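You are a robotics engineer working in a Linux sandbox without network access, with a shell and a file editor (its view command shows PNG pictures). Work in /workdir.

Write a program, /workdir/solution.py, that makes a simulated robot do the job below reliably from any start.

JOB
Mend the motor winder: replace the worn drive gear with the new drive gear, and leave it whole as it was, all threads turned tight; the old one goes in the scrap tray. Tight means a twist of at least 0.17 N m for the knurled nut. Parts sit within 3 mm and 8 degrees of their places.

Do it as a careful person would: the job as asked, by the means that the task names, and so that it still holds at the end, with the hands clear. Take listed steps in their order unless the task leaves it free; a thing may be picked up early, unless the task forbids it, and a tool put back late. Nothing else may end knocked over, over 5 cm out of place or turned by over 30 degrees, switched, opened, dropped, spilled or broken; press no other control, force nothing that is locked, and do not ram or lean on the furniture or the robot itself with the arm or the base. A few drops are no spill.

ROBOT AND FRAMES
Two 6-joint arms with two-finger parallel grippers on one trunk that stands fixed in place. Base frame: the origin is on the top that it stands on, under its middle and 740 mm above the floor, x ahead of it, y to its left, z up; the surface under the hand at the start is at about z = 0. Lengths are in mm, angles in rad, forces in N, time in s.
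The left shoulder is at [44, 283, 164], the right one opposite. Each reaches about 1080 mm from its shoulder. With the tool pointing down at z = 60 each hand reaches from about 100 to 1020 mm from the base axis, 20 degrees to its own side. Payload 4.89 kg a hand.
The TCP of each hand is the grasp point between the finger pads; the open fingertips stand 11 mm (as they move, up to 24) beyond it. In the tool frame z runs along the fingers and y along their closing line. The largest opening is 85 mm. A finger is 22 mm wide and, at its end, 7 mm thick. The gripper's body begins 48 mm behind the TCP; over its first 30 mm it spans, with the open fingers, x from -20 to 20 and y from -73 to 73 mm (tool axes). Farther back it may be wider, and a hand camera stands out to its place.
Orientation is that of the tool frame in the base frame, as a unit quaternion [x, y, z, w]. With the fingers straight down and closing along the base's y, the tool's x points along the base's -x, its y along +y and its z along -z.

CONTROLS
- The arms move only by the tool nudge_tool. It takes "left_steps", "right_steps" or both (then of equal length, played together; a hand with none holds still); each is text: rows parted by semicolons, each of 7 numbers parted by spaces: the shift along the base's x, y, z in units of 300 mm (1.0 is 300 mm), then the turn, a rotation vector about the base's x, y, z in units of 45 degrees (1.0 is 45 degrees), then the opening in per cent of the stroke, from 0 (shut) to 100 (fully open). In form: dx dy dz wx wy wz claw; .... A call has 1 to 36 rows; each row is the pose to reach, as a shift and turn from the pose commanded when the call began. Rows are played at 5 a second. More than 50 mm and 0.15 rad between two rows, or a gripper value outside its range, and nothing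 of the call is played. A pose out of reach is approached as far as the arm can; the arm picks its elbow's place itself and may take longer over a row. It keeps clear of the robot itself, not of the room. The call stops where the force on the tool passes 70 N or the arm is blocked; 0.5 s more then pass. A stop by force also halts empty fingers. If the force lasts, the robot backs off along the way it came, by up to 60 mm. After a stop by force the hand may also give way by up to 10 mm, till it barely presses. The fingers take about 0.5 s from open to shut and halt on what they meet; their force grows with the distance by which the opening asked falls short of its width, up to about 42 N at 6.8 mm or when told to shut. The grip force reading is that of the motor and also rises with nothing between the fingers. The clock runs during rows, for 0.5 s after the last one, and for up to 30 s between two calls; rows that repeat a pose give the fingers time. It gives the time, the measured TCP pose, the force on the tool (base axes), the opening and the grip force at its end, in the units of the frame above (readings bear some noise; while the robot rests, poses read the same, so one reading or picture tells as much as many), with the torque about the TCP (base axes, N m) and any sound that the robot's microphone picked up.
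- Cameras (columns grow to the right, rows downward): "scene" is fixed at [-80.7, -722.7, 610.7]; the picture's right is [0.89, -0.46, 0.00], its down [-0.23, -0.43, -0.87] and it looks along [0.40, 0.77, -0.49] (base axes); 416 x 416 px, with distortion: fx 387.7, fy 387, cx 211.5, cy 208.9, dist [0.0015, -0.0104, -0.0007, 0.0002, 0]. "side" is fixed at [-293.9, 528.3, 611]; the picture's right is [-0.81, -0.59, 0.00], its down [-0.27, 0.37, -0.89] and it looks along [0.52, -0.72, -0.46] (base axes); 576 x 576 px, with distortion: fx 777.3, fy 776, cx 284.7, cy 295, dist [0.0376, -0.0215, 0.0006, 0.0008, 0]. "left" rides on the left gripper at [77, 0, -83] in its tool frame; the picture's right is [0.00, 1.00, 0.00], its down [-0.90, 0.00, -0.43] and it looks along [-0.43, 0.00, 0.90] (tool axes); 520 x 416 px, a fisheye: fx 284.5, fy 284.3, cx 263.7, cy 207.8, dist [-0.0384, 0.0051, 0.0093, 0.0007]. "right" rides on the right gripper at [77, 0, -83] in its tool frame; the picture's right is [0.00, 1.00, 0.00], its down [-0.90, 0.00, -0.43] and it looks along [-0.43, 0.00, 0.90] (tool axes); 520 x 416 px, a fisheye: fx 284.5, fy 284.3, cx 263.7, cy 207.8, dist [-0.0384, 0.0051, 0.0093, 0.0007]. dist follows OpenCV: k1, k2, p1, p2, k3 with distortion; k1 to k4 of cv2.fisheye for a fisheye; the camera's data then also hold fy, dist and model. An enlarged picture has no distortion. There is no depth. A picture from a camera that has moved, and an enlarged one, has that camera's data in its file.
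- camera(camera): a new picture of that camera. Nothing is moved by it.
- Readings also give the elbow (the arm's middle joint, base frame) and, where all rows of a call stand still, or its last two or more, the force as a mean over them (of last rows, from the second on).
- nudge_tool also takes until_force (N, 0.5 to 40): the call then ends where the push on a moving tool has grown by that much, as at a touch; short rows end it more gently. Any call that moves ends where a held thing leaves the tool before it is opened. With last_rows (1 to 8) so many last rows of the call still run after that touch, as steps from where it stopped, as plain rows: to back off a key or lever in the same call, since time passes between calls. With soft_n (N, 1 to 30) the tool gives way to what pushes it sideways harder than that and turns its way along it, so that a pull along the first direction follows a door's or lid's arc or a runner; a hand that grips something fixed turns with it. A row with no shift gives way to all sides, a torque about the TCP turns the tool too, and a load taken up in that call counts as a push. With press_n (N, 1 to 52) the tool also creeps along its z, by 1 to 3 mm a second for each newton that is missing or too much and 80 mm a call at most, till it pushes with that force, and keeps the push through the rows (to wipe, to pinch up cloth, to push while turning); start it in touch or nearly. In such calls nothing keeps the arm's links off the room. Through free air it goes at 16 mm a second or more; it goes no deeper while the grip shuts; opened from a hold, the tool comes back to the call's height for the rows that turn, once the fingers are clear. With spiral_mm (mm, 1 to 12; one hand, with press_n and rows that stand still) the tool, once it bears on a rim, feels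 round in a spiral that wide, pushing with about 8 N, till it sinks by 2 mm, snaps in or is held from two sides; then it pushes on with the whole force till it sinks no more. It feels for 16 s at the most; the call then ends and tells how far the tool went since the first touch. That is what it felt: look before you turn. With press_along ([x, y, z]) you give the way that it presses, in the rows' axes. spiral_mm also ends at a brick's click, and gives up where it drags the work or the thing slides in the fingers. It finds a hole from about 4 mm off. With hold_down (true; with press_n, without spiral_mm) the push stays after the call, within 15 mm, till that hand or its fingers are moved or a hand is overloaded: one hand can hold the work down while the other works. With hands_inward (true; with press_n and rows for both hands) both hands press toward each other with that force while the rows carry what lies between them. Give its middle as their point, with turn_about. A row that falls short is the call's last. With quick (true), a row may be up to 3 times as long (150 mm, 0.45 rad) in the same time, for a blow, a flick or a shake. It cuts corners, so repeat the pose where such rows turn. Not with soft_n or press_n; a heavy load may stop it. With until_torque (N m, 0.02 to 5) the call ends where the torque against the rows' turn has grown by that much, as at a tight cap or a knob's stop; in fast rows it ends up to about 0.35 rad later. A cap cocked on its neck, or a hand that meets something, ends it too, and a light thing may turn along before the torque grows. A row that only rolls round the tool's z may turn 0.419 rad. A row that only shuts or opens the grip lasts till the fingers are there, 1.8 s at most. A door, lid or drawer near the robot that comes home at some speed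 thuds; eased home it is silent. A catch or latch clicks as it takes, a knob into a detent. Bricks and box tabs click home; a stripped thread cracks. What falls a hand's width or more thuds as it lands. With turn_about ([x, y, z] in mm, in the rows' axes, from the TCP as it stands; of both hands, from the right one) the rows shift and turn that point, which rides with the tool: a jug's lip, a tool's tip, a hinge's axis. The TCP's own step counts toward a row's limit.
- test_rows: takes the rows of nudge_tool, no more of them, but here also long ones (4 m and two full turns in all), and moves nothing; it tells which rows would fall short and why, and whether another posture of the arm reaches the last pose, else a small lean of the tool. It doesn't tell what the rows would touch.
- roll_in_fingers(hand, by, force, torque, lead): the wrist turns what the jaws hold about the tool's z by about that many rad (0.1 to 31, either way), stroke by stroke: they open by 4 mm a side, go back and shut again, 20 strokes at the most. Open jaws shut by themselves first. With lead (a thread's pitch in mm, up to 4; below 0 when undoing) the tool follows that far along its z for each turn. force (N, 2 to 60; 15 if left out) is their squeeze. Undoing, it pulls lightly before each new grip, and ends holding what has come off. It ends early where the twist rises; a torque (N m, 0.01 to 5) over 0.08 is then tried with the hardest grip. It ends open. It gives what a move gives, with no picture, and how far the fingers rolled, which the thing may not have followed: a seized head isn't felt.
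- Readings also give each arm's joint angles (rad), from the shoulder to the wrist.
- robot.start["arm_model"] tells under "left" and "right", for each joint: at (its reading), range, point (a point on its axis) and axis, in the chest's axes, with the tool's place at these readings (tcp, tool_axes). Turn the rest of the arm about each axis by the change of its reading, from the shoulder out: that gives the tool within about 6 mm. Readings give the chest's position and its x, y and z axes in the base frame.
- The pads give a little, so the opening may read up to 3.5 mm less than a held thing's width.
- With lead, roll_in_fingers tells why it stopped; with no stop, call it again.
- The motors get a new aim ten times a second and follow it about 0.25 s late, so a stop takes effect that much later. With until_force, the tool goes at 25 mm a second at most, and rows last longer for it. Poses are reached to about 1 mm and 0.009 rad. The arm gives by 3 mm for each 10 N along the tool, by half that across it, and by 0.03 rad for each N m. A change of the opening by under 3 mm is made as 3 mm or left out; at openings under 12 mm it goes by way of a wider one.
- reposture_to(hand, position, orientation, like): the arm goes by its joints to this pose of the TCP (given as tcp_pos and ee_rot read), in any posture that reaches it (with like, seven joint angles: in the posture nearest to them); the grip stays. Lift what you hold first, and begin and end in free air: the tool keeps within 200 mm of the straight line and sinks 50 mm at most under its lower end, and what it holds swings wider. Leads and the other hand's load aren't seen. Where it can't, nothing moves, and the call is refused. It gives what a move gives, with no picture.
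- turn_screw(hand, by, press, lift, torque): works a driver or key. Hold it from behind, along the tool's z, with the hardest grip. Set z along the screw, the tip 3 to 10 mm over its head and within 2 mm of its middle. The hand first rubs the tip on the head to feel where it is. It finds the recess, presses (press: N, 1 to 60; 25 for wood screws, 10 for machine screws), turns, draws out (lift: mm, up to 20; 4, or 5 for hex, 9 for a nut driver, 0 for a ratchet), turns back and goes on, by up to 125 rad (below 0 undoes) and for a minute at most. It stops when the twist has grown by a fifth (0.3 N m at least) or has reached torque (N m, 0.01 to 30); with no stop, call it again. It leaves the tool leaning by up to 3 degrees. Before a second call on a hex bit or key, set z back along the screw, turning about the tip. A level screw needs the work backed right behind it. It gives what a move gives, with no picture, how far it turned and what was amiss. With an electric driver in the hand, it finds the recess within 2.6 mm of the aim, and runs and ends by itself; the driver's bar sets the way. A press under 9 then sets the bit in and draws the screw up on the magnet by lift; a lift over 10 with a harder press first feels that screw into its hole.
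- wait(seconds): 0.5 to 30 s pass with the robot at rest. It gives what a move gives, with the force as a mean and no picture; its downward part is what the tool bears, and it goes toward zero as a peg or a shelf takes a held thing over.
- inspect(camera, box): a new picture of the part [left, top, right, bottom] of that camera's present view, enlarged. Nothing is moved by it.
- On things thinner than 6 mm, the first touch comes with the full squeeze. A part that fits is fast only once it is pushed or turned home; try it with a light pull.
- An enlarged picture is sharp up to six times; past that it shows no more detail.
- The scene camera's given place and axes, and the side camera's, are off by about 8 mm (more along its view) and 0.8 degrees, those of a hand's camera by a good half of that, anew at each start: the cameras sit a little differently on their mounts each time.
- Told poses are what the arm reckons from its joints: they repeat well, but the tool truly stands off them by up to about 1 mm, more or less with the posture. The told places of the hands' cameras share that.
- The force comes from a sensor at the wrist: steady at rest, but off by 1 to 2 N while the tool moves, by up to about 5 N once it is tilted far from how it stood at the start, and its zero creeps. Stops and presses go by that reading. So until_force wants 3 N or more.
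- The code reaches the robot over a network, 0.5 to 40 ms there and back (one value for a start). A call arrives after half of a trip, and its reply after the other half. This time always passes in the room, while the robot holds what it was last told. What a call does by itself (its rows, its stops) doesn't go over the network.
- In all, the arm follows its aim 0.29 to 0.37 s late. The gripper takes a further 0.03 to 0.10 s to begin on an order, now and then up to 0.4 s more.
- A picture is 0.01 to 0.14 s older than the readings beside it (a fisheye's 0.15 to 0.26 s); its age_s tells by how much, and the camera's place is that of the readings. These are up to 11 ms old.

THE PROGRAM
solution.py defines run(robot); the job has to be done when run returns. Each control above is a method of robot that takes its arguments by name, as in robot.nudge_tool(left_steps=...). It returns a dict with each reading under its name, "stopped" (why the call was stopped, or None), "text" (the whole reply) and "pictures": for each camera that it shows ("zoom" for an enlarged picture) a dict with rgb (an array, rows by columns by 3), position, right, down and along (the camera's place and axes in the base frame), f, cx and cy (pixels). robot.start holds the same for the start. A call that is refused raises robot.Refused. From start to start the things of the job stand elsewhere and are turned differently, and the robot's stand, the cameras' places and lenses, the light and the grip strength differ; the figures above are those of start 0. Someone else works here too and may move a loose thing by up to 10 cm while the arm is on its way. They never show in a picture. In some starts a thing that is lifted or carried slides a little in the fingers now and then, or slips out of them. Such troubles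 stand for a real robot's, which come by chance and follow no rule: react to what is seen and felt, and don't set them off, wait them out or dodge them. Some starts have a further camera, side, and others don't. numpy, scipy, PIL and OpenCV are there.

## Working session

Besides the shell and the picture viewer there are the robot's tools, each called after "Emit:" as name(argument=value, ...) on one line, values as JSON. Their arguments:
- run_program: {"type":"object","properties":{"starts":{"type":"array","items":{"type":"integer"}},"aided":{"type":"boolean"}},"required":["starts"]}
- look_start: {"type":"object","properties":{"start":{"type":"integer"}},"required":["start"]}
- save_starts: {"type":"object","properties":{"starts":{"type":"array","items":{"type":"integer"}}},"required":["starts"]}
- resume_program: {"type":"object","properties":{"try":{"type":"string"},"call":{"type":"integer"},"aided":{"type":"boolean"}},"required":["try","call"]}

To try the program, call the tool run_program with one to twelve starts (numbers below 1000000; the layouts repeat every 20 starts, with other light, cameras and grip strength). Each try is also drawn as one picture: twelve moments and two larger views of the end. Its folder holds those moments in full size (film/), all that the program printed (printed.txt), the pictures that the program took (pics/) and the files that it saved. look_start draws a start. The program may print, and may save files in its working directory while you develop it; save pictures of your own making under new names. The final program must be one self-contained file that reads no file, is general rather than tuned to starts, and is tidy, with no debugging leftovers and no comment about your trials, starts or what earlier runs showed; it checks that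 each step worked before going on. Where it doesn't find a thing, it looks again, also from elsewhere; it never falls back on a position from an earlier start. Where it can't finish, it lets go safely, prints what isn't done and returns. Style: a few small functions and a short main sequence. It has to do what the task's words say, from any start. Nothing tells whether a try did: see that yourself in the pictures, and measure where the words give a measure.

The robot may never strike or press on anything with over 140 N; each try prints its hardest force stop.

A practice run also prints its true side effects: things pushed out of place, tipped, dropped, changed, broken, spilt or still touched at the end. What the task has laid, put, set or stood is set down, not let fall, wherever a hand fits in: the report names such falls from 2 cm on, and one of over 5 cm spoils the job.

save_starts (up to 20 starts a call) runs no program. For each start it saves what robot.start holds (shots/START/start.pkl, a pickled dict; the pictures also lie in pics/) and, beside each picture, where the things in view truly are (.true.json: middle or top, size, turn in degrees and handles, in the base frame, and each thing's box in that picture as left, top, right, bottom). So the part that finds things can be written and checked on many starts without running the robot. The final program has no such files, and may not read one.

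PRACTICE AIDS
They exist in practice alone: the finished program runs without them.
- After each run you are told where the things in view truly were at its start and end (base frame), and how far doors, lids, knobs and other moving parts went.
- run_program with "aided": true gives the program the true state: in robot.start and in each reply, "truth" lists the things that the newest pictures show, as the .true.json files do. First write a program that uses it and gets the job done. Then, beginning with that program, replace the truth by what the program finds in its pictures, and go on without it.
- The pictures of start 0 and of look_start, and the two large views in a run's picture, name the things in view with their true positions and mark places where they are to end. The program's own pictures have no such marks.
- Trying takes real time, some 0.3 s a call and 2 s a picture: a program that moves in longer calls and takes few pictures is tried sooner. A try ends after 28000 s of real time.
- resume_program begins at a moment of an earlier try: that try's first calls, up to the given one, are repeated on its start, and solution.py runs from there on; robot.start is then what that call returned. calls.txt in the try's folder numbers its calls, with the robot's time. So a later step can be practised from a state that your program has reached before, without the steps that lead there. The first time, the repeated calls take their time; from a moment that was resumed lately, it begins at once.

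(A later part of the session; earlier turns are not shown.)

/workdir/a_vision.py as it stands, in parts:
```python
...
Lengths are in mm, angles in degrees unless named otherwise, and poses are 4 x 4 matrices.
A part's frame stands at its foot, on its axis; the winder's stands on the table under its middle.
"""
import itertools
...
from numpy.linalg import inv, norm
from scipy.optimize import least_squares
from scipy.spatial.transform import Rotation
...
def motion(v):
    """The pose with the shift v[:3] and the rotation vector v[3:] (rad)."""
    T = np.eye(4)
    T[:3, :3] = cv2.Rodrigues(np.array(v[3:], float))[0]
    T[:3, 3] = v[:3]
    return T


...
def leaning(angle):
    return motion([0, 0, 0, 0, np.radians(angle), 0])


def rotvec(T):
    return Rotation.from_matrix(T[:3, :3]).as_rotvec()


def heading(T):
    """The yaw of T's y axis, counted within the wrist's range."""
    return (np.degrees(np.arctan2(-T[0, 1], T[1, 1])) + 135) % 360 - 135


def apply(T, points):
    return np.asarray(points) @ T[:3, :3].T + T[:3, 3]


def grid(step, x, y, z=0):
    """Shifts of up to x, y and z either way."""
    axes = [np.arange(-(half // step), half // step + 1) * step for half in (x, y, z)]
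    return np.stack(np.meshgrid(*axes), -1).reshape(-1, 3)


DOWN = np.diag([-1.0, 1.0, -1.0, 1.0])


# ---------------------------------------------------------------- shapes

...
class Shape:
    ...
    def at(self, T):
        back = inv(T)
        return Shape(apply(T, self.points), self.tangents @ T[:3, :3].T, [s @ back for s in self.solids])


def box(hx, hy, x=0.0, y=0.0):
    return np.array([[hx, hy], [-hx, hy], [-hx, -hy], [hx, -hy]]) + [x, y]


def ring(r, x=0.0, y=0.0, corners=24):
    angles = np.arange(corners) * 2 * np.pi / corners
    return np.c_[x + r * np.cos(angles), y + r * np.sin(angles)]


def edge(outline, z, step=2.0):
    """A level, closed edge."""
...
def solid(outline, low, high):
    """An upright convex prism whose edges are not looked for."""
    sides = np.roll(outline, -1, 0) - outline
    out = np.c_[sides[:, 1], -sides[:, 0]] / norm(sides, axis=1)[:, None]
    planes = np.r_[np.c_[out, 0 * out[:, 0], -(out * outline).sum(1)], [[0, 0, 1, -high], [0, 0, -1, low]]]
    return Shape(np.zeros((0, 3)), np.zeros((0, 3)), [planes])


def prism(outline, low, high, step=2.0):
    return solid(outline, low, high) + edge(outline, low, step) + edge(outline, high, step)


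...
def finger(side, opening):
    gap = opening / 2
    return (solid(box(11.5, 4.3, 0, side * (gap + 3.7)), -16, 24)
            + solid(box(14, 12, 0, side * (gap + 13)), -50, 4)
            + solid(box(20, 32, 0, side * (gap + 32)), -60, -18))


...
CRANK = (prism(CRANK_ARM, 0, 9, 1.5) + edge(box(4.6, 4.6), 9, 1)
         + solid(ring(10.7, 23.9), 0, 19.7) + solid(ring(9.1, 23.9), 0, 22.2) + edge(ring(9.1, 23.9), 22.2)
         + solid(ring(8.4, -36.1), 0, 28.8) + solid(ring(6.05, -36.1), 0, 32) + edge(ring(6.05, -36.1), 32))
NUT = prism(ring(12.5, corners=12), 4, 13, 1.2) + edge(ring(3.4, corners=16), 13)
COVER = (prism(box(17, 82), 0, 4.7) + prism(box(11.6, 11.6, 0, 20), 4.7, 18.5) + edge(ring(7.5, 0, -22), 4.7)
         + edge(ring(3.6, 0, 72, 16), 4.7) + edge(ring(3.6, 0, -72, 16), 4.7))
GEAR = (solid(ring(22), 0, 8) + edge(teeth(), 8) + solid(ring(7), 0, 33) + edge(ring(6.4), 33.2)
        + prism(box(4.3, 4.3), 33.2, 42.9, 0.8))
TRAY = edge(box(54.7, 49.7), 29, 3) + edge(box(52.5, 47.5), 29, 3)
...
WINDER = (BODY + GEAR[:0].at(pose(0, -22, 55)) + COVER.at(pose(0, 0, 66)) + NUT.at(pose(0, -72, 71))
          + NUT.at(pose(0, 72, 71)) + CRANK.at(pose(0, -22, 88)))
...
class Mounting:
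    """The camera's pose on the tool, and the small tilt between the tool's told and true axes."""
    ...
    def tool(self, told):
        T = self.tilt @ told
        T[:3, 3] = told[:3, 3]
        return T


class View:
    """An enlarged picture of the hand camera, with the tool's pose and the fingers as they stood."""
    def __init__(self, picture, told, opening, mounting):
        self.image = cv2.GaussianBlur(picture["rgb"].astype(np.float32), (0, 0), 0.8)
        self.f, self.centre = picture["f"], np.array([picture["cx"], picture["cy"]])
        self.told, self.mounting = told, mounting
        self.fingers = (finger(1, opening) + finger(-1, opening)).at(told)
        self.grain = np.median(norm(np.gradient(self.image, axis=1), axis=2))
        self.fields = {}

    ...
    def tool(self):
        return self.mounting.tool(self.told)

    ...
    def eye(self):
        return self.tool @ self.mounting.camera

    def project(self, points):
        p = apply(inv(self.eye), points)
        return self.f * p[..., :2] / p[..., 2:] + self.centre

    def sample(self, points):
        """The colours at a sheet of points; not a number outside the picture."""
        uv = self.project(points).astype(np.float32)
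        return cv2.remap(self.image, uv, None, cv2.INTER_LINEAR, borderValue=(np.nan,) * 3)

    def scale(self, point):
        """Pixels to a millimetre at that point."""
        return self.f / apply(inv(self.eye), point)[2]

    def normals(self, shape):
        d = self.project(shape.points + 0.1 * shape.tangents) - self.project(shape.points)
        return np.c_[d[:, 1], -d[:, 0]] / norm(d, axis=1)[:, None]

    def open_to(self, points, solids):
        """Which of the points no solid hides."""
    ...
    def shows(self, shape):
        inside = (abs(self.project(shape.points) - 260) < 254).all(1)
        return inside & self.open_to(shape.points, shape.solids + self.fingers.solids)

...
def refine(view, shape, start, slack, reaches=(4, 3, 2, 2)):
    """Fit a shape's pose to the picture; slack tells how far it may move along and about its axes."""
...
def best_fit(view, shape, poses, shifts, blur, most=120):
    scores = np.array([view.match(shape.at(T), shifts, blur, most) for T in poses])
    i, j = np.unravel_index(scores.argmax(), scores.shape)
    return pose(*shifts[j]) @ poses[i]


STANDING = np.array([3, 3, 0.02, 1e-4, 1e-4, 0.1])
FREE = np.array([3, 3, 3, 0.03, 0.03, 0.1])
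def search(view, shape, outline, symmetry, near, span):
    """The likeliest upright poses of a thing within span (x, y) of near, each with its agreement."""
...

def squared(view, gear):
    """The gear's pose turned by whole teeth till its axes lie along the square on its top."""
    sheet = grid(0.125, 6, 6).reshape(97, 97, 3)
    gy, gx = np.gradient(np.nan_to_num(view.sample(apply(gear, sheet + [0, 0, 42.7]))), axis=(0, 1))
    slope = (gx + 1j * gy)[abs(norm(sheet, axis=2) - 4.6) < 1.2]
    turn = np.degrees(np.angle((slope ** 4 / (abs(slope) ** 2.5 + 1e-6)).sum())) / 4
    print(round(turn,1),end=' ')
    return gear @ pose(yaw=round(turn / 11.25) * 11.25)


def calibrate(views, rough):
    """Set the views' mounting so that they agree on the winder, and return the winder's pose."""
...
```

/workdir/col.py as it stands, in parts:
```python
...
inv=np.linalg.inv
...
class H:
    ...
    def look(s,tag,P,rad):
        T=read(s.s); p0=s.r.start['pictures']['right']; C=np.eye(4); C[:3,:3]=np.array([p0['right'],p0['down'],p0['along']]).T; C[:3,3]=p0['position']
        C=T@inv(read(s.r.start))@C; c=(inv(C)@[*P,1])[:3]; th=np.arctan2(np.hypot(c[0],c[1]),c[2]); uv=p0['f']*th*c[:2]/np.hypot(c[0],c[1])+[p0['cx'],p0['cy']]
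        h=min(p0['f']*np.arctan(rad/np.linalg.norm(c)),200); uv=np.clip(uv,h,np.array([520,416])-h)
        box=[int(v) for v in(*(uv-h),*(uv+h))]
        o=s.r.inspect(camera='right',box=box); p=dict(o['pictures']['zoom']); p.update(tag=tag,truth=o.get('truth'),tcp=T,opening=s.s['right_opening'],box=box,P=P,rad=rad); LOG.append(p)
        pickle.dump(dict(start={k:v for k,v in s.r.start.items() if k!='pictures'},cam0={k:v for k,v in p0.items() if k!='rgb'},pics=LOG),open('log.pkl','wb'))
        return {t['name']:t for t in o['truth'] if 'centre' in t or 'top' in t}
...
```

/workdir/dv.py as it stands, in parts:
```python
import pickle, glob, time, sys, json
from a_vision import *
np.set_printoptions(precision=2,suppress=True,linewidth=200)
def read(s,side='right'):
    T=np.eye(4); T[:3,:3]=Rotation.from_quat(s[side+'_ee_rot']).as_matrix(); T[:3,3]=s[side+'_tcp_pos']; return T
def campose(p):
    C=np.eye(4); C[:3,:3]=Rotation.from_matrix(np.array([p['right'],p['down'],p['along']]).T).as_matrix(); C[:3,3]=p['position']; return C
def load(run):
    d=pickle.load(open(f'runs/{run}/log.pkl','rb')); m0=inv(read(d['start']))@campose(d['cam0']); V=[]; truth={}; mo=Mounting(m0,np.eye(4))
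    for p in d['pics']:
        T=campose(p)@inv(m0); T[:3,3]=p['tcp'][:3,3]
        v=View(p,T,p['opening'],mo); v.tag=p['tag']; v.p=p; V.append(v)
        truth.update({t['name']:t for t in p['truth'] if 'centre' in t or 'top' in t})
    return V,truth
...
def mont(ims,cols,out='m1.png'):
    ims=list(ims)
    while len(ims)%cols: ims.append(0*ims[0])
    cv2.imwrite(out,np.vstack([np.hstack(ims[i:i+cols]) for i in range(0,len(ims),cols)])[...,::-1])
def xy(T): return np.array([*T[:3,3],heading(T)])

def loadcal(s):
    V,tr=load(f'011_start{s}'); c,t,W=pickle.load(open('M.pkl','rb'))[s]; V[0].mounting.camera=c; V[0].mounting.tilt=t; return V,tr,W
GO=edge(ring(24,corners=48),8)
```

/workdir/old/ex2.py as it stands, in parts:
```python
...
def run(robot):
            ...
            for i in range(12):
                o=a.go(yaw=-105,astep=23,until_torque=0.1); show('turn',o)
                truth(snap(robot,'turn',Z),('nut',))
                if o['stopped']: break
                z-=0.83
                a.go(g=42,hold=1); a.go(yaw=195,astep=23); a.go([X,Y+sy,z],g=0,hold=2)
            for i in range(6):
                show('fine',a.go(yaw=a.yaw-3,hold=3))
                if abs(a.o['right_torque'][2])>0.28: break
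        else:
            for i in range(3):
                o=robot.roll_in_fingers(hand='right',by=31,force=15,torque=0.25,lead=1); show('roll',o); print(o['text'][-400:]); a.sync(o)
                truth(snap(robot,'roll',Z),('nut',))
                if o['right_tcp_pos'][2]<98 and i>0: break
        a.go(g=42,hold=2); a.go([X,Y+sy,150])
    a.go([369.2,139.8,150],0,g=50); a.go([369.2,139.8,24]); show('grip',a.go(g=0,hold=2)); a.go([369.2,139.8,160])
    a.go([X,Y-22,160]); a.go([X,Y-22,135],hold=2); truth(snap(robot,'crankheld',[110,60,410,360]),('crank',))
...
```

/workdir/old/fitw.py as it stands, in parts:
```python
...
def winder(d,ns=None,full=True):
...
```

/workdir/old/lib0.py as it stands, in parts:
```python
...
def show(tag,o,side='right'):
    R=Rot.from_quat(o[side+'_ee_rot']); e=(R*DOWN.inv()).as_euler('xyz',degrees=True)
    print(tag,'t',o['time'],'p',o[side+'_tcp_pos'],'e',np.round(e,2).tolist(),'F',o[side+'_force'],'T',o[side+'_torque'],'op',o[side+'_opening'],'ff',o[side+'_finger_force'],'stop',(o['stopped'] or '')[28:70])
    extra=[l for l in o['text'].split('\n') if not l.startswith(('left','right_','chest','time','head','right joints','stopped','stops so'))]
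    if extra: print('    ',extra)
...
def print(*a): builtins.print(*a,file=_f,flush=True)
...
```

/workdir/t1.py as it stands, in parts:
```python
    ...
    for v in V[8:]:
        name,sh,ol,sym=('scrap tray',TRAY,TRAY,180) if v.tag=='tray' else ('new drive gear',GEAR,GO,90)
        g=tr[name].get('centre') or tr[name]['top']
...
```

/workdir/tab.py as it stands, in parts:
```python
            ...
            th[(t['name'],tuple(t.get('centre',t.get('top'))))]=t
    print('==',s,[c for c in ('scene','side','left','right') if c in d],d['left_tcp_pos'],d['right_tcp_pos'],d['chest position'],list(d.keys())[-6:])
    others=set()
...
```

View /workdir/m1.png

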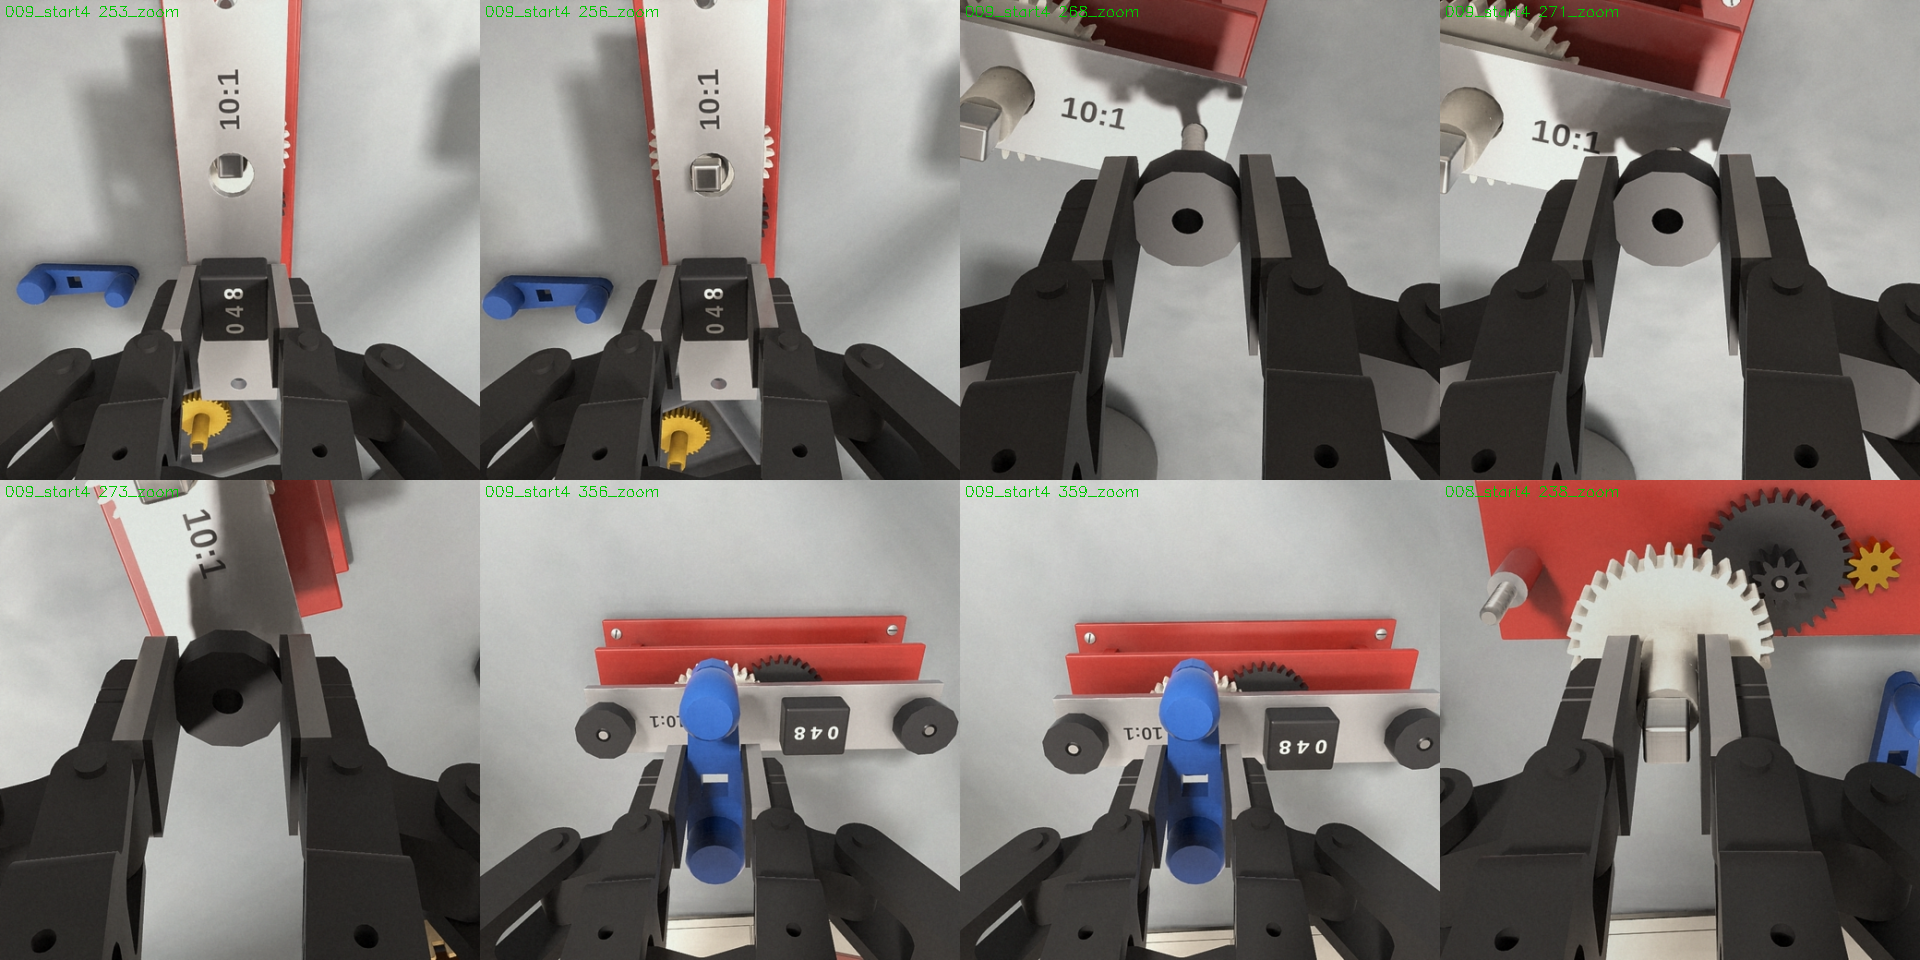

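```bash
cd /workdir && cp a_vision.py old/a_vision_v0.py && python - <<'E'
s=open('a_vision.py').read()
s=s.replace('''A part's frame stands at its foot, on its axis; the winder's stands on the table under its middle.
''','''A part's frame stands at its foot, on its axis; the winder's stands on the table under its middle;
the hand's stands at the TCP with z up the wrist and the camera on its -x side.
''')
s=s.replace('''from scipy.optimize''','''from scipy import ndimage
from scipy.optimize''')
s=s.replace('''    return (solid(box(11.5, 4.3, 0, side * (gap + 3.7)), -16, 24)
            + solid(box(14, 12, 0, side * (gap + 13)), -50, 4)
            + solid(box(20, 32, 0, side * (gap + 32)), -60, -18))''','''    return (solid(box(11.5, 4.3, 0, side * (gap + 3.7)), -24, 16)
            + solid(box(14, 12, 0, side * (gap + 13)), -4, 50)
            + solid(box(20, 32, 0, side * (gap + 32)), 18, 60))''')
s=s.replace("    print(round(turn,1),end=' ')\n","")
s=s.replace('''DOWN = np.diag([-1.0, 1.0, -1.0, 1.0])


''','''''').replace('''.reshape(-1, 3)


# ----''','''.reshape(-1, 3)


# ----''')
s=s.replace("self.fingers = (finger","self.in_front = (finger").replace("self.fingers.solids","self.in_front.solids")
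s=s.replace('''    def normals(self, shape):''','''    def contrast(self, points):
        """How fast the colour changes, per millimetre, at a sheet of points."""
        smooth = cv2.GaussianBlur(np.log(self.image + 25), (0, 0), 0.7)
        slope = cv2.dilate(norm(np.dstack(np.gradient(smooth, axis=(0, 1))), axis=2), np.ones((2, 2)))
        uv = self.project(points).astype(np.float32)
        return cv2.remap(slope, uv, None, cv2.INTER_LINEAR, borderValue=np.nan) * self.scale(points)

    def normals(self, shape):''')
s=s.replace("return self.f / apply(inv(self.eye), point)[2]","return self.f / apply(inv(self.eye), point)[..., 2]")
s=s.replace('''def squared(view, gear):''','''def track(view, shape, guess, slack, span=5):
    """A thing's pose within a few millimetres and degrees of the guess, with its agreement."""
    size = norm(shape.points[:, :2], axis=1).max()
    turns = [guess @ pose(yaw=a) for a in np.arange(-3, 4) * 40 / size]
    T = refine(view, shape, best_fit(view, shape, turns, grid(0.5, span, span), 0.5, 300), slack, (6, 4, 3, 2))
    return view.agreement(shape.at(T)), T


def squared(view, gear):''')
open('a_vision.py','w').write(s)
E
cat > b_job.py <<'E'


# ---------------------------------------------------------------- the hand

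class Trouble(Exception):
    """A step did not work."""


class Slipped(Trouble):
    """The part is not in the fingers."""


def told_pose(reply, side="right"):
    T = pose(*reply[side + "_tcp_pos"])
    T[:3, :3] = Rotation.from_quat(reply[side + "_ee_rot"]).as_matrix() * [-1, 1, -1]
    return T


def camera_pose(picture):
    T = pose(*picture["position"])
    T[:3, :3] = Rotation.from_matrix(np.c_[picture["right"], picture["down"], picture["along"]]).as_matrix()
    return T


def steps(a, b, length=45, least=1):
    """Rows that lead straight from pose a to pose b, the wrist rolling within its range."""
    start, end = (np.r_[T[:3, 3], rotvec(pose(yaw=-heading(T)) @ T)[:2], np.radians(heading(T))] for T in (a, b))
    count = max(least, int(max(norm((end - start)[:3]) / length, norm((end - start)[3:]) / 0.14)) + 1)
    return [[*(v - start)[:3], *np.degrees(rotvec(motion([0, 0, 0, 0, 0, v[5]]) @ motion([0, 0, 0, *v[3:5], 0]) @ inv(a)))]
            for v in np.linspace(start, end, count + 1)[1:]]


def text(rows, opening):
    """Rows of a shift (mm) and a turn (degrees) in the robot's own units."""
    return ";".join(" ".join(f"{v:.5f}" for v in [*np.divide(row, [300] * 3 + [45] * 3), opening / 0.85])
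                    for row in rows)


def raised(T, z):
    """The pose T brought to the height z."""
    return pose(z=z - T[2, 3]) @ T


STILL = [[0] * 6]
CARRY_HEIGHT = 160


class Hand:
    """The right hand with its camera."""

    def __init__(self, robot):
        self.robot, self.reply, self.opening = robot, robot.start, 85
        self.lens = robot.start["pictures"]["right"]
        self.told_camera = inv(told_pose(robot.start)) @ camera_pose(self.lens)
        self.mounting = Mounting(self.told_camera, np.eye(4))

    @property
    def pose(self):
        return self.mounting.tool(told_pose(self.reply))

    @property
    def twist(self):
        return self.reply["right_torque"][2]

    def play(self, rows, **options):
        """Play the rows and tell whether something stopped them."""
        self.reply = self.robot.nudge_tool(right_steps=text(rows, self.opening), **options)
        if self.opening == 0 and (self.reply["right_opening"] < 4 or "left the tool" in (self.reply["stopped"] or "")):
            raise Slipped("the fingers are empty")
        return bool(self.reply["stopped"])

    def go(self, goal):
        rows = steps(self.pose, goal)
        if len(rows) > 36:
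            self.play(rows[:len(rows) // 2])
            rows = steps(self.pose, goal)
        if self.play(rows) or norm((self.pose - goal)[:3, 3]) > 5:
            raise Trouble("the hand did not get to its place")

    def rise(self, z=CARRY_HEIGHT):
        if self.pose[2, 3] < z - 5:
            self.go(raised(self.pose, z))

    def travel(self, goal):
        """Go over everything to a place above the goal."""
        self.rise()
        self.go(raised(goal, max(goal[2, 3], CARRY_HEIGHT)))

    def feel(self, goal, force=4):
        """Move gently toward the goal and tell whether the hand met something."""
        return self.play(steps(self.pose, goal, 4), until_force=force)

    def roll(self, angle, **options):
        count = int(abs(angle) / 23.5) + 1
        return self.play([[0, 0, 0, 0, 0, angle * (i + 1) / count] for i in range(count)], **options)

    def open(self, opening):
        self.opening = opening
        self.play(STILL)

    def shut(self, width):
        self.open(0)
        if abs(self.reply["right_opening"] - width) > 3.5:
            raise Slipped("the fingers did not shut on the part")

    def reaches(self, goal):
        rows = steps(self.pose, raised(goal, CARRY_HEIGHT), 100)
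        rows = rows[-1::-4][::-1] + steps(self.pose, goal)[-1:]
        return "every row is in reach" in self.robot.test_rows(right_steps=text(rows, self.opening))["text"]

    def look(self, point, radius):
        """An enlarged picture of what lies within the radius of the point."""
        self.play(STILL)
        ray = apply(inv(self.pose @ self.mounting.camera), point)
        angle = np.arctan2(norm(ray[:2]), ray[2])
        middle = self.lens["f"] * angle * ray[:2] / norm(ray[:2]) + [self.lens["cx"], self.lens["cy"]]
        half = np.clip(self.lens["f"] * np.arctan(radius / norm(ray)), 44, 200)
        middle = np.clip(middle, half, np.array(self.lens["rgb"].shape[1::-1]) - half)
        region = [int(v) for v in (*(middle - half), *(middle + half))]
        picture = self.robot.inspect(camera="right", box=region)["pictures"]["zoom"]
        told = camera_pose(picture) @ inv(self.told_camera)
        told[:3, 3] = self.reply["right_tcp_pos"]
        return View(picture, told, self.reply["right_opening"], self.mounting)


# ---------------------------------------------------------------- the things on the table

@dataclass(eq=False)
class Thing:
    name: str
    shape: Shape
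    symmetry: float
    bounds: tuple
    outline: Shape = None
    grip: np.ndarray = None
    grip_turn: float = 180
    width: float = 0
    entry: float = 0
    pose: np.ndarray = None
    seat: np.ndarray = None

    @property
    def size(self):
        return max(self.bounds[:2])

    @property
    def middle(self):
        return apply(self.pose, [0, 0, self.bounds[2] / 2])

    def block(self, margin=0):
        return prism(box(*np.add(self.bounds[:2], margin)), -1, self.bounds[2] + margin, 12)

    def distance(self, points):
        beyond = abs(apply(inv(self.pose), points)) - self.bounds
        return np.maximum(norm(np.maximum(beyond[..., :2], 0), axis=-1), 2 * beyond[..., 2])


HAND_HULL = np.array([[x + sx * hx, sy * hy, z] for sx in (-1, 0, 1) for sy in (-1, -0.5, 0.5, 1)
                      for x, hx, hy, z in ((0, 11, 30, -22), (0, 14, 46, 0), (0, 20, 73, 45), (-77, 24, 24, 60))])


class Table:
    """Tells how much room is left by the known things and by whatever else the pictures show."""

    def __init__(self, views, things):
        self.things = things
        sheet = (grid(2, 210, 340) + [230, 0, 0]).reshape(341, 211, 3)
        contrast = np.ma.median(np.ma.masked_invalid([view.contrast(sheet) for view in views]), axis=0).filled(1)
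        patches = ndimage.label(ndimage.binary_opening(contrast < 0.08, iterations=2))[0]
        free = patches == np.bincount(patches[patches > 0]).argmax()
        known = [thing.block(6).at(thing.pose).solids[0] for thing in things]
        free |= ~views[0].open_to(sheet.reshape(-1, 3), known).reshape(free.shape)
        free = np.pad(free, 60)
        self.free = 2 * (ndimage.distance_transform_edt(free) - ndimage.distance_transform_edt(~free))

    def room(self, points, without):
        """The least room round each set of points; unknown things count as higher the wider they are."""
        cells = [(points[..., 1] + 460) / 2, (points[..., 0] + 100) / 2]
        room = ndimage.map_coordinates(self.free, cells, order=1, cval=-99) + np.maximum(points[..., 2] - 40, 0) / 2
        for thing in self.things:
            if thing not in without:
                room = np.minimum(room, thing.distance(points))
        return room.min(-1)

    def spots(self, part, near):
        """Places to lay the part down, the roomiest and nearest first."""
        shifts, ranked = grid(10, 150, 260) + [260, near[1], 0], []
        points = np.r_[part.block().points, apply(part.grip, HAND_HULL)]
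        for yaw in (0, 30, -30, 60, -60, 90, -90):
            room = self.room(apply(pose(yaw=yaw), points) + shifts[:, None], [part])
            cost = norm(shifts - near, axis=1) + abs(yaw) + 8 * np.maximum(35 - room, 0)
            ranked += [(cost[i], pose(*shifts[i], yaw)) for i in np.flatnonzero(room > 8)]
        offered = []
        for _, spot in sorted(ranked, key=lambda entry: entry[0]):
            if all(norm((spot - other)[:3, 3]) > 35 for other in offered):
                offered.append(spot)
                yield spot


# ---------------------------------------------------------------- the job

OVERLOOKS = [pose(265, 10, 400) @ leaning(12), pose(250, -60, 360) @ leaning(8), pose(280, 70, 370) @ leaning(12)]
SURE = 0.55
STROKE = (-105, 195)
PITCH = 1.0
TIGHT = 0.3


def gear(name):
    return Thing(name, GEAR, 90, (26, 26, 43), edge(ring(24, corners=48), 8), pose(z=42), 45, 14, 20)


def nut(name):
    return Thing(name, NUT, 30, (13, 13, 13), NUT, pose(z=26, yaw=15), 30, 24.3, 12)


class Job:
    def __init__(self, robot):
        self.hand = Hand(robot)
        self.winder = Thing("winder", WINDER, 360, (45, 92, 120))
        self.tray = Thing("scrap tray", TRAY, 180, (56, 51, 30), TRAY)
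        self.crank = Thing("crank", CRANK, 360, (45, 12, 32), CRANK, pose(z=24.5), 180, 20.4, 10)
        self.cover = Thing("cover", COVER, 360, (17, 82, 19), COVER, pose(0, 20, 31, 90), 180, 24.1, 32)
        self.nuts = [nut("right nut"), nut("left nut")]
        self.worn, self.new = gear("worn gear"), gear("new gear")
        self.table = self.held = None

    def survey(self, overlook):
        self.hand.travel(overlook)
        return [self.hand.look([220, y, 0], 210) for y in (-170, 20, 200)]

    def candidates(self, thing, views):
        """Poses at which the survey may show the thing, the likeliest first."""
        found = []
        for view, y in zip(views, (-170, 20, 200)):
            found += search(view, thing.shape, thing.outline, thing.symmetry, [220, y, 0], (180, 110))
        return sorted(found, key=lambda entry: -entry[0])

    def prepare(self):
        """Put the left hand aside, find the winder, calibrate the camera on it and map the table."""
        hand = self.hand
        aside = steps(told_pose(hand.reply, "left"), pose(480, 290, 480), least=12)
        hand.play(steps(hand.pose, OVERLOOKS[0], least=12), left_steps=text(aside, 85))
        self.winder.outline = WINDER
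        for overlook in OVERLOOKS:
            views = self.survey(overlook)
            rough = self.candidates(self.winder, views)[0][1]
            close = []
            for yaw, y, z in ((180, 45, 190), (180, -45, 160), (90, 0, 170), (0, -45, 190), (0, 45, 160)):
                hand.travel(rough @ pose(0, y, z, yaw))
                close.append(hand.look(apply(rough, [0, 0, 60]), 115))
            self.winder.pose = calibrate(close, rough)
            if np.median([view.agreement(WINDER.at(self.winder.pose)) for view in close]) > SURE:
                break
            hand.mounting.camera = hand.told_camera
        else:
            raise Trouble("the winder was not found")
        for part, place in ((self.crank, (0, -22, 88)), (self.cover, (0, 0, 66)), (self.worn, (0, -22, 55)),
                            (self.nuts[0], (0, -72, 71)), (self.nuts[1], (0, 72, 71))):
            part.pose = part.seat = self.winder.pose @ pose(*place)
        for thing in (self.tray, self.new):
            thing.pose = self.candidates(thing, views)[0][1]
        self.table = Table(views, [self.winder, self.tray, self.new])
        self.table.things += [self.crank, self.cover, self.worn, *self.nuts]

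    def choose(self, goals, without):
        """The handiest of the hand poses that has room and is in reach."""
        def cost(goal):
            room = self.table.room(apply(goal, HAND_HULL[HAND_HULL[:, 2] > -5]), without)
            lean = np.degrees(np.arccos(min(goal[2, 2], 1)))
            return abs(heading(goal) - 80) + 5 * lean + 15 * max(12 - room, 0)

        for goal in sorted((T for T in goals if -95 < heading(T) < 190), key=cost)[:14]:
            if self.hand.reaches(goal):
                return goal
        raise Trouble("the place is out of reach")

    def grips(self, part):
        return [part.pose @ part.grip @ pose(0, 0, -12, yaw) @ leaning(lean) @ pose(z=12 + abs(lean) / 6)
                for yaw in np.arange(0, 360, part.grip_turn) for lean in (0, -12, 12, -24, 24)]

    def home(self):
        self.hand.travel(self.winder.pose @ pose(yaw=np.clip(heading(self.hand.pose), -90, 180)))

    def sight(self, part, span=5):
        """Look at a standing part and tell whether it is about where it should be."""
        view = self.hand.look(part.middle, part.size + 22)
        agreement, found = track(view, part.shape, part.pose, STANDING, span)
        if agreement > SURE:
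            part.pose = found
        return agreement > SURE

    def grasp(self, part, grip):
        """Come down on the part with a last look at it, and shut the fingers."""
        hand = self.hand
        hand.go(pose(z=22) @ part.pose @ grip)
        if not self.sight(part, 3):
            raise Slipped(f"the {part.name} is not where it was")
        hand.go(pose(z=16) @ part.pose @ grip)
        if hand.feel(part.pose @ grip, 8):
            raise Slipped(f"the fingers met something at the {part.name}")
        hand.shut(part.width)
        self.held = inv(hand.pose) @ part.pose

    def see_held(self, part):
        """Measure how the part sits in the fingers."""
        part.pose = self.hand.pose @ self.held
        view = self.hand.look(part.middle, part.size + 8)
        agreement, found = track(view, part.shape, view.tool @ self.held, FREE)
        if agreement > 0.4:
            self.held = inv(view.tool) @ found

    def take_off(self, part, yaw):
        """Grip a part that sits on the winder, noting just where it sits."""
        hand = self.hand
        hand.opening = part.width + 14
        hand.travel(raised(part.pose @ pose(*part.grip[:3, 3], yaw), CARRY_HEIGHT))
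        view = hand.look(part.middle, part.size + 22)
        if part.shape is NUT:
            part.pose = best_fit(view, NUT, [part.pose @ pose(yaw=a) for a in range(0, 30, 2)], grid(0.3, 1.5, 1.5), 0.4)
        grips = [part.grip @ pose(yaw=a) for a in np.arange(0, 360, part.grip_turn)]
        self.grasp(part, min(grips, key=lambda grip: abs(heading(part.pose @ grip) - yaw)))
        part.seat = part.pose

    def draw_off(self, part):
        if self.hand.feel(pose(z=part.entry + 3) @ self.hand.pose, 12):
            raise Trouble(f"the {part.name} does not come off")

    def regrip(self, part, yaw, height):
        hand = self.hand
        hand.open(part.width + 10)
        hand.roll(yaw - heading(hand.pose))
        hand.go(pose(*part.seat[:2, 3], part.seat[2, 3] + height + part.grip[2, 3], yaw))
        hand.shut(part.width)

    def unscrew(self, part):
        hand, height = self.hand, 0
        self.take_off(part, STROKE[0] + 15)
        for _ in range(12):
            before = heading(hand.pose)
            hand.roll(STROKE[1] - before)
            height += PITCH * (heading(hand.pose) - before) / 360
            if height > 6 and not hand.feel(pose(z=part.entry) @ hand.pose, 6):
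                self.held = inv(part.grip)
                return
            self.regrip(part, STROKE[0], min(height, 6))
        raise Trouble(f"the {part.name} does not come off")

    def set_down(self, part, place):
        """Lower the held part to the place, and let go if it bears there."""
        hand = self.hand
        self.see_held(part)
        hand.go(pose(z=45) @ place @ inv(self.held))
        hand.feel(pose(z=-4) @ place @ inv(self.held))
        rests = abs((hand.pose @ self.held - place)[2, 3]) < 3
        if rests:
            part.pose = raised(hand.pose @ self.held, place[2, 3])
            part.pose = pose(*part.pose[:3, 3], heading(part.pose))
            hand.open(part.width + 12)
        hand.rise()
        return rests

    def park(self, part):
        hand = self.hand
        hand.rise()
        for spot in itertools.islice(self.table.spots(part, self.winder.pose[:3, 3]), 12):
            if part.shape is NUT:
                spot = pose(*spot[:3, 3], 90 + heading(self.held))
            if hand.reaches(spot @ inv(self.held)):
                hand.travel(spot @ inv(self.held))
                if self.set_down(part, spot):
                    return
        raise Trouble(f"there is no place for the {part.name}")

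    def scrap(self, part):
        hand, tray = self.hand, self.tray
        hand.rise()
        goals = [pose(*tray.pose[:2, 3], 4, yaw) @ inv(self.held) for yaw in range(0, 360, 45)]
        goals = [goal @ leaning(lean) for goal in goals for lean in (0, -10, 10)]
        hand.travel(self.choose(goals, [part, tray]))
        view = hand.look(tray.middle, 120)
        view.in_front += part.block().at(hand.pose @ self.held)
        agreement, tray.pose = track(view, TRAY, tray.pose, STANDING, 8)
        place = pose(*tray.pose[:2, 3], 4, heading(hand.pose @ self.held))
        if not self.set_down(part, place):
            raise Trouble("the worn gear does not rest in the tray")

    def fetch(self, part):
        """Take a part from the table."""
        hand = self.hand
        self.home()
        goal = self.choose(self.grips(part), [part])
        hand.opening = part.width + 20
        hand.travel(goal)
        view = hand.look(part.middle, part.size + 45)
        agreement, part.pose = track(view, part.shape, part.pose, STANDING, 8)
        if part.shape is GEAR:
            part.pose = squared(view, part.pose)
        goal = min(self.grips(part), key=lambda grip: norm(rotvec(inv(grip) @ goal)))
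        self.grasp(part, inv(part.pose) @ goal)
        hand.rise()

    def put_on(self, part, yaw, depth=0):
        """Thread the held part on to its seat, or to within the depth of it."""
        hand = self.hand
        seats = [part.seat @ pose(yaw=a) for a in np.arange(0, 360, part.symmetry)]
        seat = min(seats, key=lambda seat: abs(heading(seat @ inv(self.held)) - yaw))
        hand.travel(seat @ inv(self.held))
        for attempt in range(4):
            hand.go(pose(z=part.entry + 12) @ seat @ inv(self.held))
            self.see_held(part)
            for gap in (7, 4, 2):
                hand.go(pose(z=part.entry + gap) @ seat @ inv(self.held))
            hand.feel(pose(z=depth - 3) @ seat @ inv(self.held), 5)
            if (hand.pose @ self.held - seat)[2, 3] > depth + 2:
                hand.play(STILL * 2, press_n=8, spiral_mm=2, press_along=[0, 0, -1])
            if (hand.pose @ self.held - seat)[2, 3] < depth + 2:
                part.pose = seat
                return
            hand.go(pose(z=8) @ hand.pose)
        raise Trouble(f"the {part.name} does not go on")

    def screw_on(self, part):
        hand, height = self.hand, 5.5
        self.put_on(part, STROKE[1] - 15, height)
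        for _ in range(14):
            before = heading(hand.pose)
            stopped = hand.roll(STROKE[0] - before, until_torque=0.12)
            for _ in range(12 if stopped else 0):
                if heading(hand.pose) < STROKE[0] - 4:
                    break
                hand.roll(-4)
                if hand.twist > TIGHT:
                    return
            height -= PITCH * (before - heading(hand.pose)) / 360
            self.regrip(part, STROKE[1] - (STROKE[1] - heading(hand.pose) + 5) % 30 + 5, max(height, 0))
        raise Trouble(f"the {part.name} does not get tight")

    def let_go(self, part):
        self.hand.open(part.width + 12)
        self.hand.rise()

    def remove(self, part, yaw):
        if part.shape is NUT:
            self.unscrew(part)
        else:
            self.take_off(part, yaw)
            self.draw_off(part)
        (self.scrap if part is self.worn else self.park)(part)

    def install(self, part, yaw):
        if part is self.new:
            part.seat = self.worn.seat
        self.fetch(part)
        if part.shape is NUT:
            self.screw_on(part)
        else:
            self.put_on(part, yaw)
        self.let_go(part)


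def plan(job):
    return ([(job.prepare,)] + [(job.remove, p, y) for p, y in ((job.crank, 0), (job.nuts[0], 0), (job.nuts[1], 0), (job.cover, 90), (job.worn, 90))]
            + [(job.install, p, y) for p, y in ((job.new, 90), (job.cover, 90), (job.nuts[0], 0), (job.nuts[1], 0), (job.crank, 0))])


def run(robot):
    job = Job(robot)
    for step, *arguments in plan(job):
        step(*arguments)
E
cat a_vision.py b_job.py > core.py && sed -i 's/^from a_vision import \*/from core import */' dv.py && sed -i 's/T\[:3,3\]=s\[side+._tcp_pos.\]; return T/T[:3,3]=s[side+"_tcp_pos"]; return T@np.diag([-1.,1,-1,1])/' dv.py && sed -i 's/V\[0\].mounting.camera=c;/V[0].mounting.camera=np.diag([-1.,1,-1,1])@c;/' dv.py && cat > t3.py <<'E'
from dv import *
class R: 
    pass
ims=[]
for s in range(100,112):
    V,tr,W=loadcal(s); t=time.time()
    j=Job.__new__(Job); import core; core.Hand=lambda r:None; j.__init__(None)
    j.winder.pose=W
    for th,n in((j.tray,'scrap tray'),(j.new,'new drive gear')):
        g=tr[n]; c=g.get('centre') or g['top']; th.pose=pose(c[0],c[1],0,g['yaw'])
    tb=Table(V[:3],[j.winder,j.tray,j.new])
    sheet=(grid(2,210,340)+[230,0,0]).reshape(341,211,3)
    im=np.nan_to_num(np.nanmedian([v.sample(sheet) for v in V[:3]],axis=0)).astype(np.uint8); f=tb.free[60:-60,60:-60]
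    im[f<0]=im[f<0]*[1,.5,.5]; im=cv2.resize(im,None,fx=1.5,fy=1.5)
    out=[]
    for p in (j.crank,*j.nuts,j.cover):
        p.pose=next(tb.spots(p,W[:3,3])); tb.things.append(p); out.append((*xy(p.pose)[[0,1,3]].round().astype(int).tolist(),int(tb.room(np.r_[p.block().at(p.pose).points,apply(p.pose@p.grip,HAND_HULL)],[p]))))
    for p in tb.things:
        q=apply(p.pose,np.c_[box(*p.bounds[:2]),np.zeros(4)]); cv2.polylines(im,[np.int32((q[:,:2]-[20,-340])*.75)],True,(0,255,0),1)
    print(s,out,round(time.time()-t,1)); ims.append(im)
mont(ims,6)
E
python t3.py 2>&1 | grep -v Warn
```

```text
100 [(200, 160, 0, 34), (120, -170, 30, 36), (340, -170, 0, 36), (110, 90, 0, 20)] 1.5
101 [(130, -200, 30, 31), (320, 90, -30, 30), (310, -170, 0, 24), (270, 210, 0, 34)] 1.5
102 [(130, 100, 0, 32), (150, -50, 0, 39), (380, -70, 0, 34), (340, 220, 30, 28)] 1.4
103 [(140, 140, 0, 38), (140, -50, 0, 35), (250, 220, 0, 42), (350, -150, 0, 27)] 1.7
104 [(130, 100, 0, 31), (160, -50, 0, 35), (160, 200, -30, 37), (220, -150, -30, 36)] 2.1
105 [(150, -240, 0, 34), (330, 90, -30, 34), (120, -150, 30, 26), (270, 190, 0, 36)] 2.0
106 [(310, -200, 0, 40), (120, -170, 30, 36), (200, -230, 30, 32), (300, 220, 0, 31)] 1.4
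107 [(150, -240, 0, 35), (120, -150, 30, 26), (120, 110, -60, 34), (110, 220, -30, 34)] 2.1
108 [(310, -190, 0, 34), (130, 90, -60, 33), (340, 80, -30, 27), (110, 210, -30, 37)] 1.3
109 [(310, -200, 0, 40), (120, -170, 30, 36), (350, -110, 30, 34), (180, -240, -30, 26)] 1.3
110 [(130, 100, 0, 32), (150, -40, 0, 32), (160, 200, -30, 38), (120, -130, 30, 34)] 1.2
111 [(310, -190, 0, 34), (120, -170, 30, 36), (330, 90, -30, 34), (270, 200, 0, 38)] 1.3
```

View /workdir/m1.png

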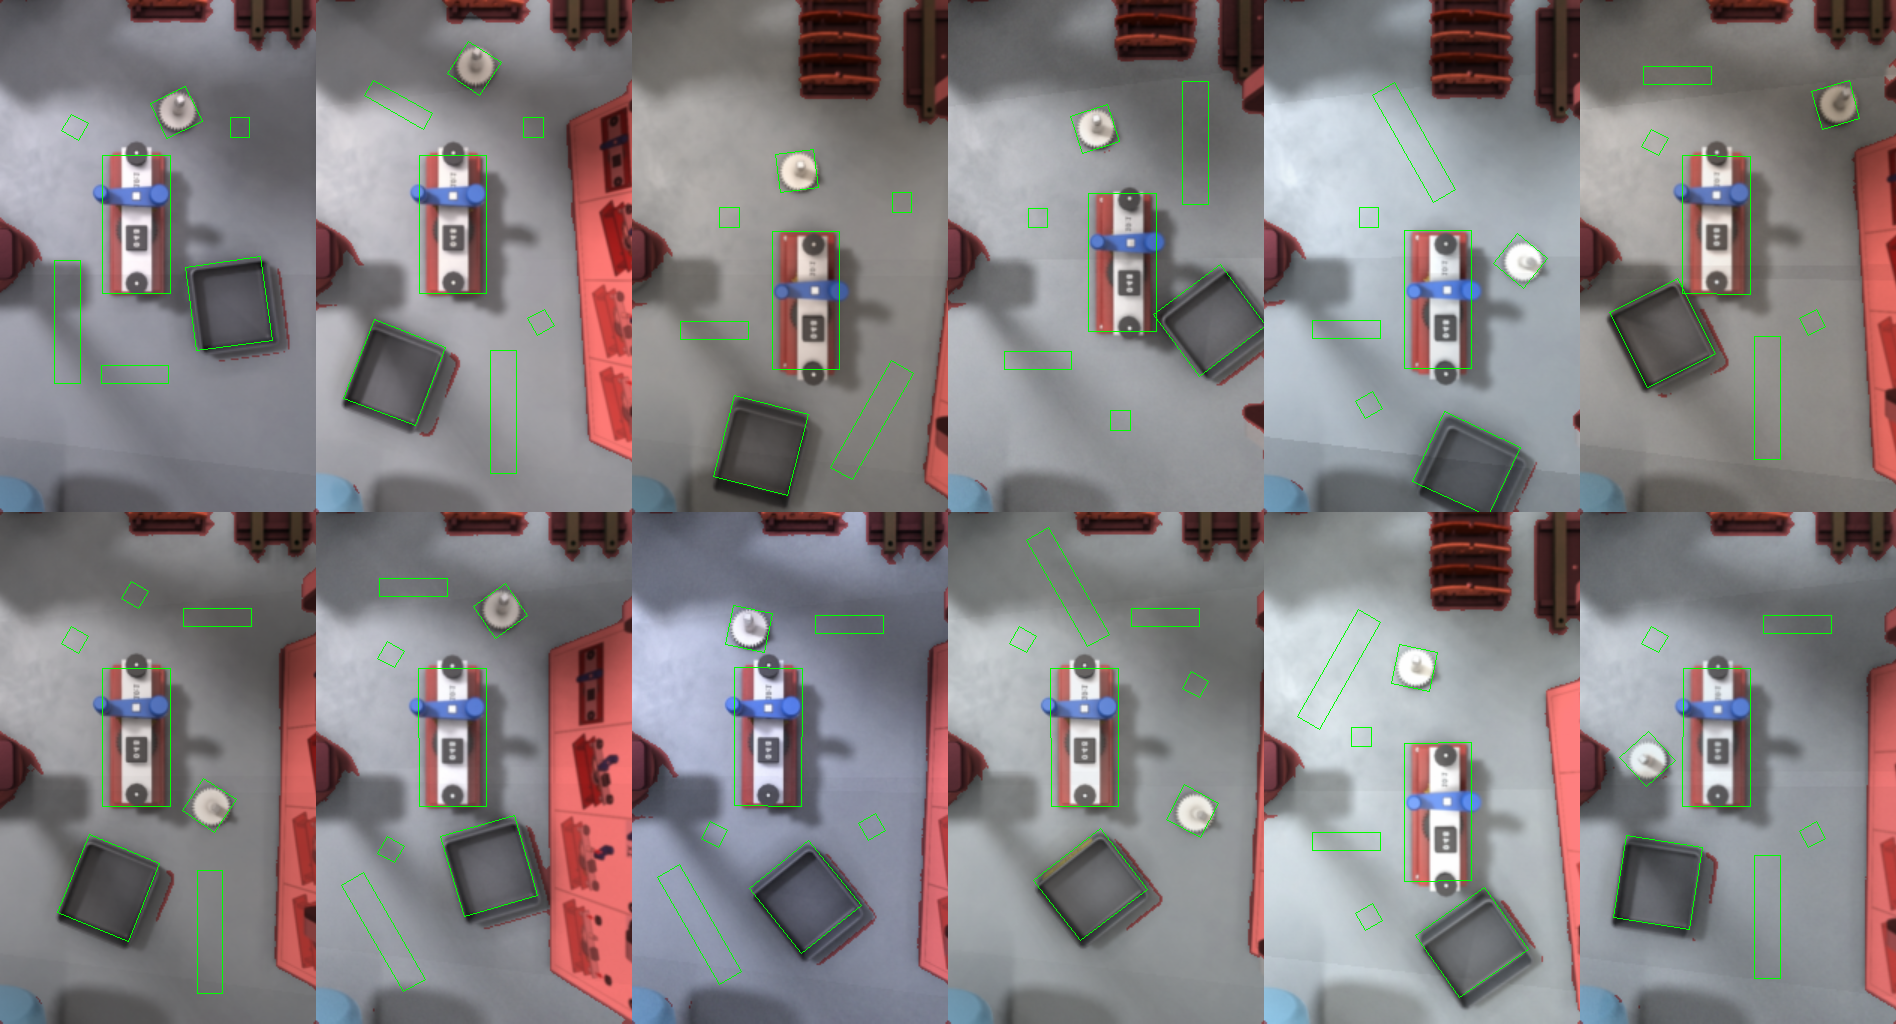

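```bash
cd /workdir && python - <<'E'
import pickle
d=pickle.load(open('runs/011_start104/log.pkl','rb'))
for t in d['pics'][5]['truth']: print(t)
for t in d['pics'][1]['truth']:
    if 'tray' in t['name'] or 'new' in t['name']: print(t)
E
head -20 runs/011_start104/calls.txt; cat runs/011_start104/printed.txt | head
```

```text
{'name': 'double gear', 'centre': [252.0, 70.0, 56.0], 'size': [51.0, 51.0, 17.0], 'yaw': -90.0, 'tilt': 0, 'foot_top_z': [47.0, 64.0]}
{'name': 'new drive gear', 'centre': [362.0, 8.0, 22.0], 'size': [51.0, 51.0, 43.0], 'yaw': 39.0, 'tilt': 0, 'foot_top_z': [0.0, 43.0]}
{'name': 'winder cover', 'centre': [252.0, 60.0, 76.0], 'size': [164.0, 34.0, 19.0], 'yaw': -90.0, 'tilt': 0, 'foot_top_z': [66.0, 85.0]}
{'name': 'winder crank', 'centre': [247.0, 38.0, 104.0], 'size': [79.0, 22.0, 32.0], 'yaw': 180.0, 'tilt': 0, 'foot_top_z': [88.0, 120.0]}
{'name': 'knurled nut', 'centre': [252.0, 132.0, 77.0], 'size': [25.0, 25.0, 13.0], 'yaw': -90.0, 'tilt': 0, 'foot_top_z': [71.0, 84.0]}
{'name': 'knurled nut', 'centre': [252.0, -12.0, 77.0], 'size': [25.0, 25.0, 13.0], 'yaw': -90.0, 'tilt': 0, 'foot_top_z': [71.0, 84.0]}
{'name': 'worn drive gear', 'centre': [252.0, 38.0, 77.0], 'size': [51.0, 51.0, 43.0], 'yaw': -90.0, 'tilt': 0, 'foot_top_z': [55.0, 98.0]}
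{'name': 'scrap tray', 'top': [290.0, 279.0, 4.0], 'size': [100.0, 90.0], 'yaw': -155.0}
{'name': 'scrap tray', 'centre': [290.0, 279.0, 15.0], 'size': [110.0, 100.0, 30.0], 'yaw': -155.0, 'tilt': 0, 'foot_top_z': [0.0, 30.0]}
{'name': 'wing rib', 'centre': [292.0, -228.0, 18.0], 'size': [3.0, 102.0, 19.0], 'yaw': -90.0, 'tilt': 0, 'foot_top_z': [8.0, 27.0]}
{'name': 'winder leaflet', 'centre': [581.0, 66.0, 133.0], 'size': [420.0, 193.0, 265.0], 'yaw': -87.0, 'tilt': 0, 'foot_top_z': [0.0, 265.0]}
{'name': 'root rib', 'centre': [292.0, -255.0, 18.0], 'size': [3.0, 102.0, 19.0], 'yaw': -90.0, 'tilt': 0, 'foot_top_z': [8.0, 27.0]}
{'name': 'wing rib', 'centre': [292.0, -282.0, 18.0], 'size': [3.0, 102.0, 19.0], 'yaw': -90.0, 'tilt': 0, 'foot_top_z': [8.0, 27.0]}
{'name': 'clamp bar', 'centre': [407.0, -265.0, 16.0], 'size': [14.0, 172.0, 8.0], 'yaw': 0.0, 'tilt': 0, 'foot_top_z': [12.0, 20.0]}
{'name': 'root rib', 'centre': [292.0, -309.0, 18.0], 'size': [3.0, 102.0, 19.0], 'yaw': -90.0, 'tilt': 0, 'foot_top_z': [8.0, 27.0]}
{'name': 'clamp bar', 'centre': [457.0, -265.0, 16.0], 'size': [14.0, 172.0, 8.0], 'yaw': 0.0, 'tilt': 0, 'foot_top_z': [12.0, 20.0]}
{'name': 'new drive gear', 'centre': [362.0, 8.0, 22.0], 'size': [51.0, 51.0, 43.0], 'yaw': 39.0, 'tilt': 0, 'foot_top_z': [0.0, 43.0]}
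{'name': 'scrap tray', 'top': [290.0, 279.0, 4.0], 'size': [100.0, 90.0], 'yaw': -155.0}
1 2.9 s nudge_tool
2 2.9 s inspect
3 2.9 s inspect
4 3.0 s inspect
5 8.6 s nudge_tool
6 8.6 s inspect
7 10.3 s nudge_tool
8 10.3 s inspect
9 13.8 s nudge_tool
10 13.8 s inspect
11 17.2 s nudge_tool
12 17.2 s inspect
13 18.9 s nudge_tool
14 18.9 s inspect
15 22.0 s nudge_tool
16 23.6 s nudge_tool
17 23.6 s inspect
18 25.1 s nudge_tool
19 25.1 s inspect
20 26.1 s nudge_tool
```

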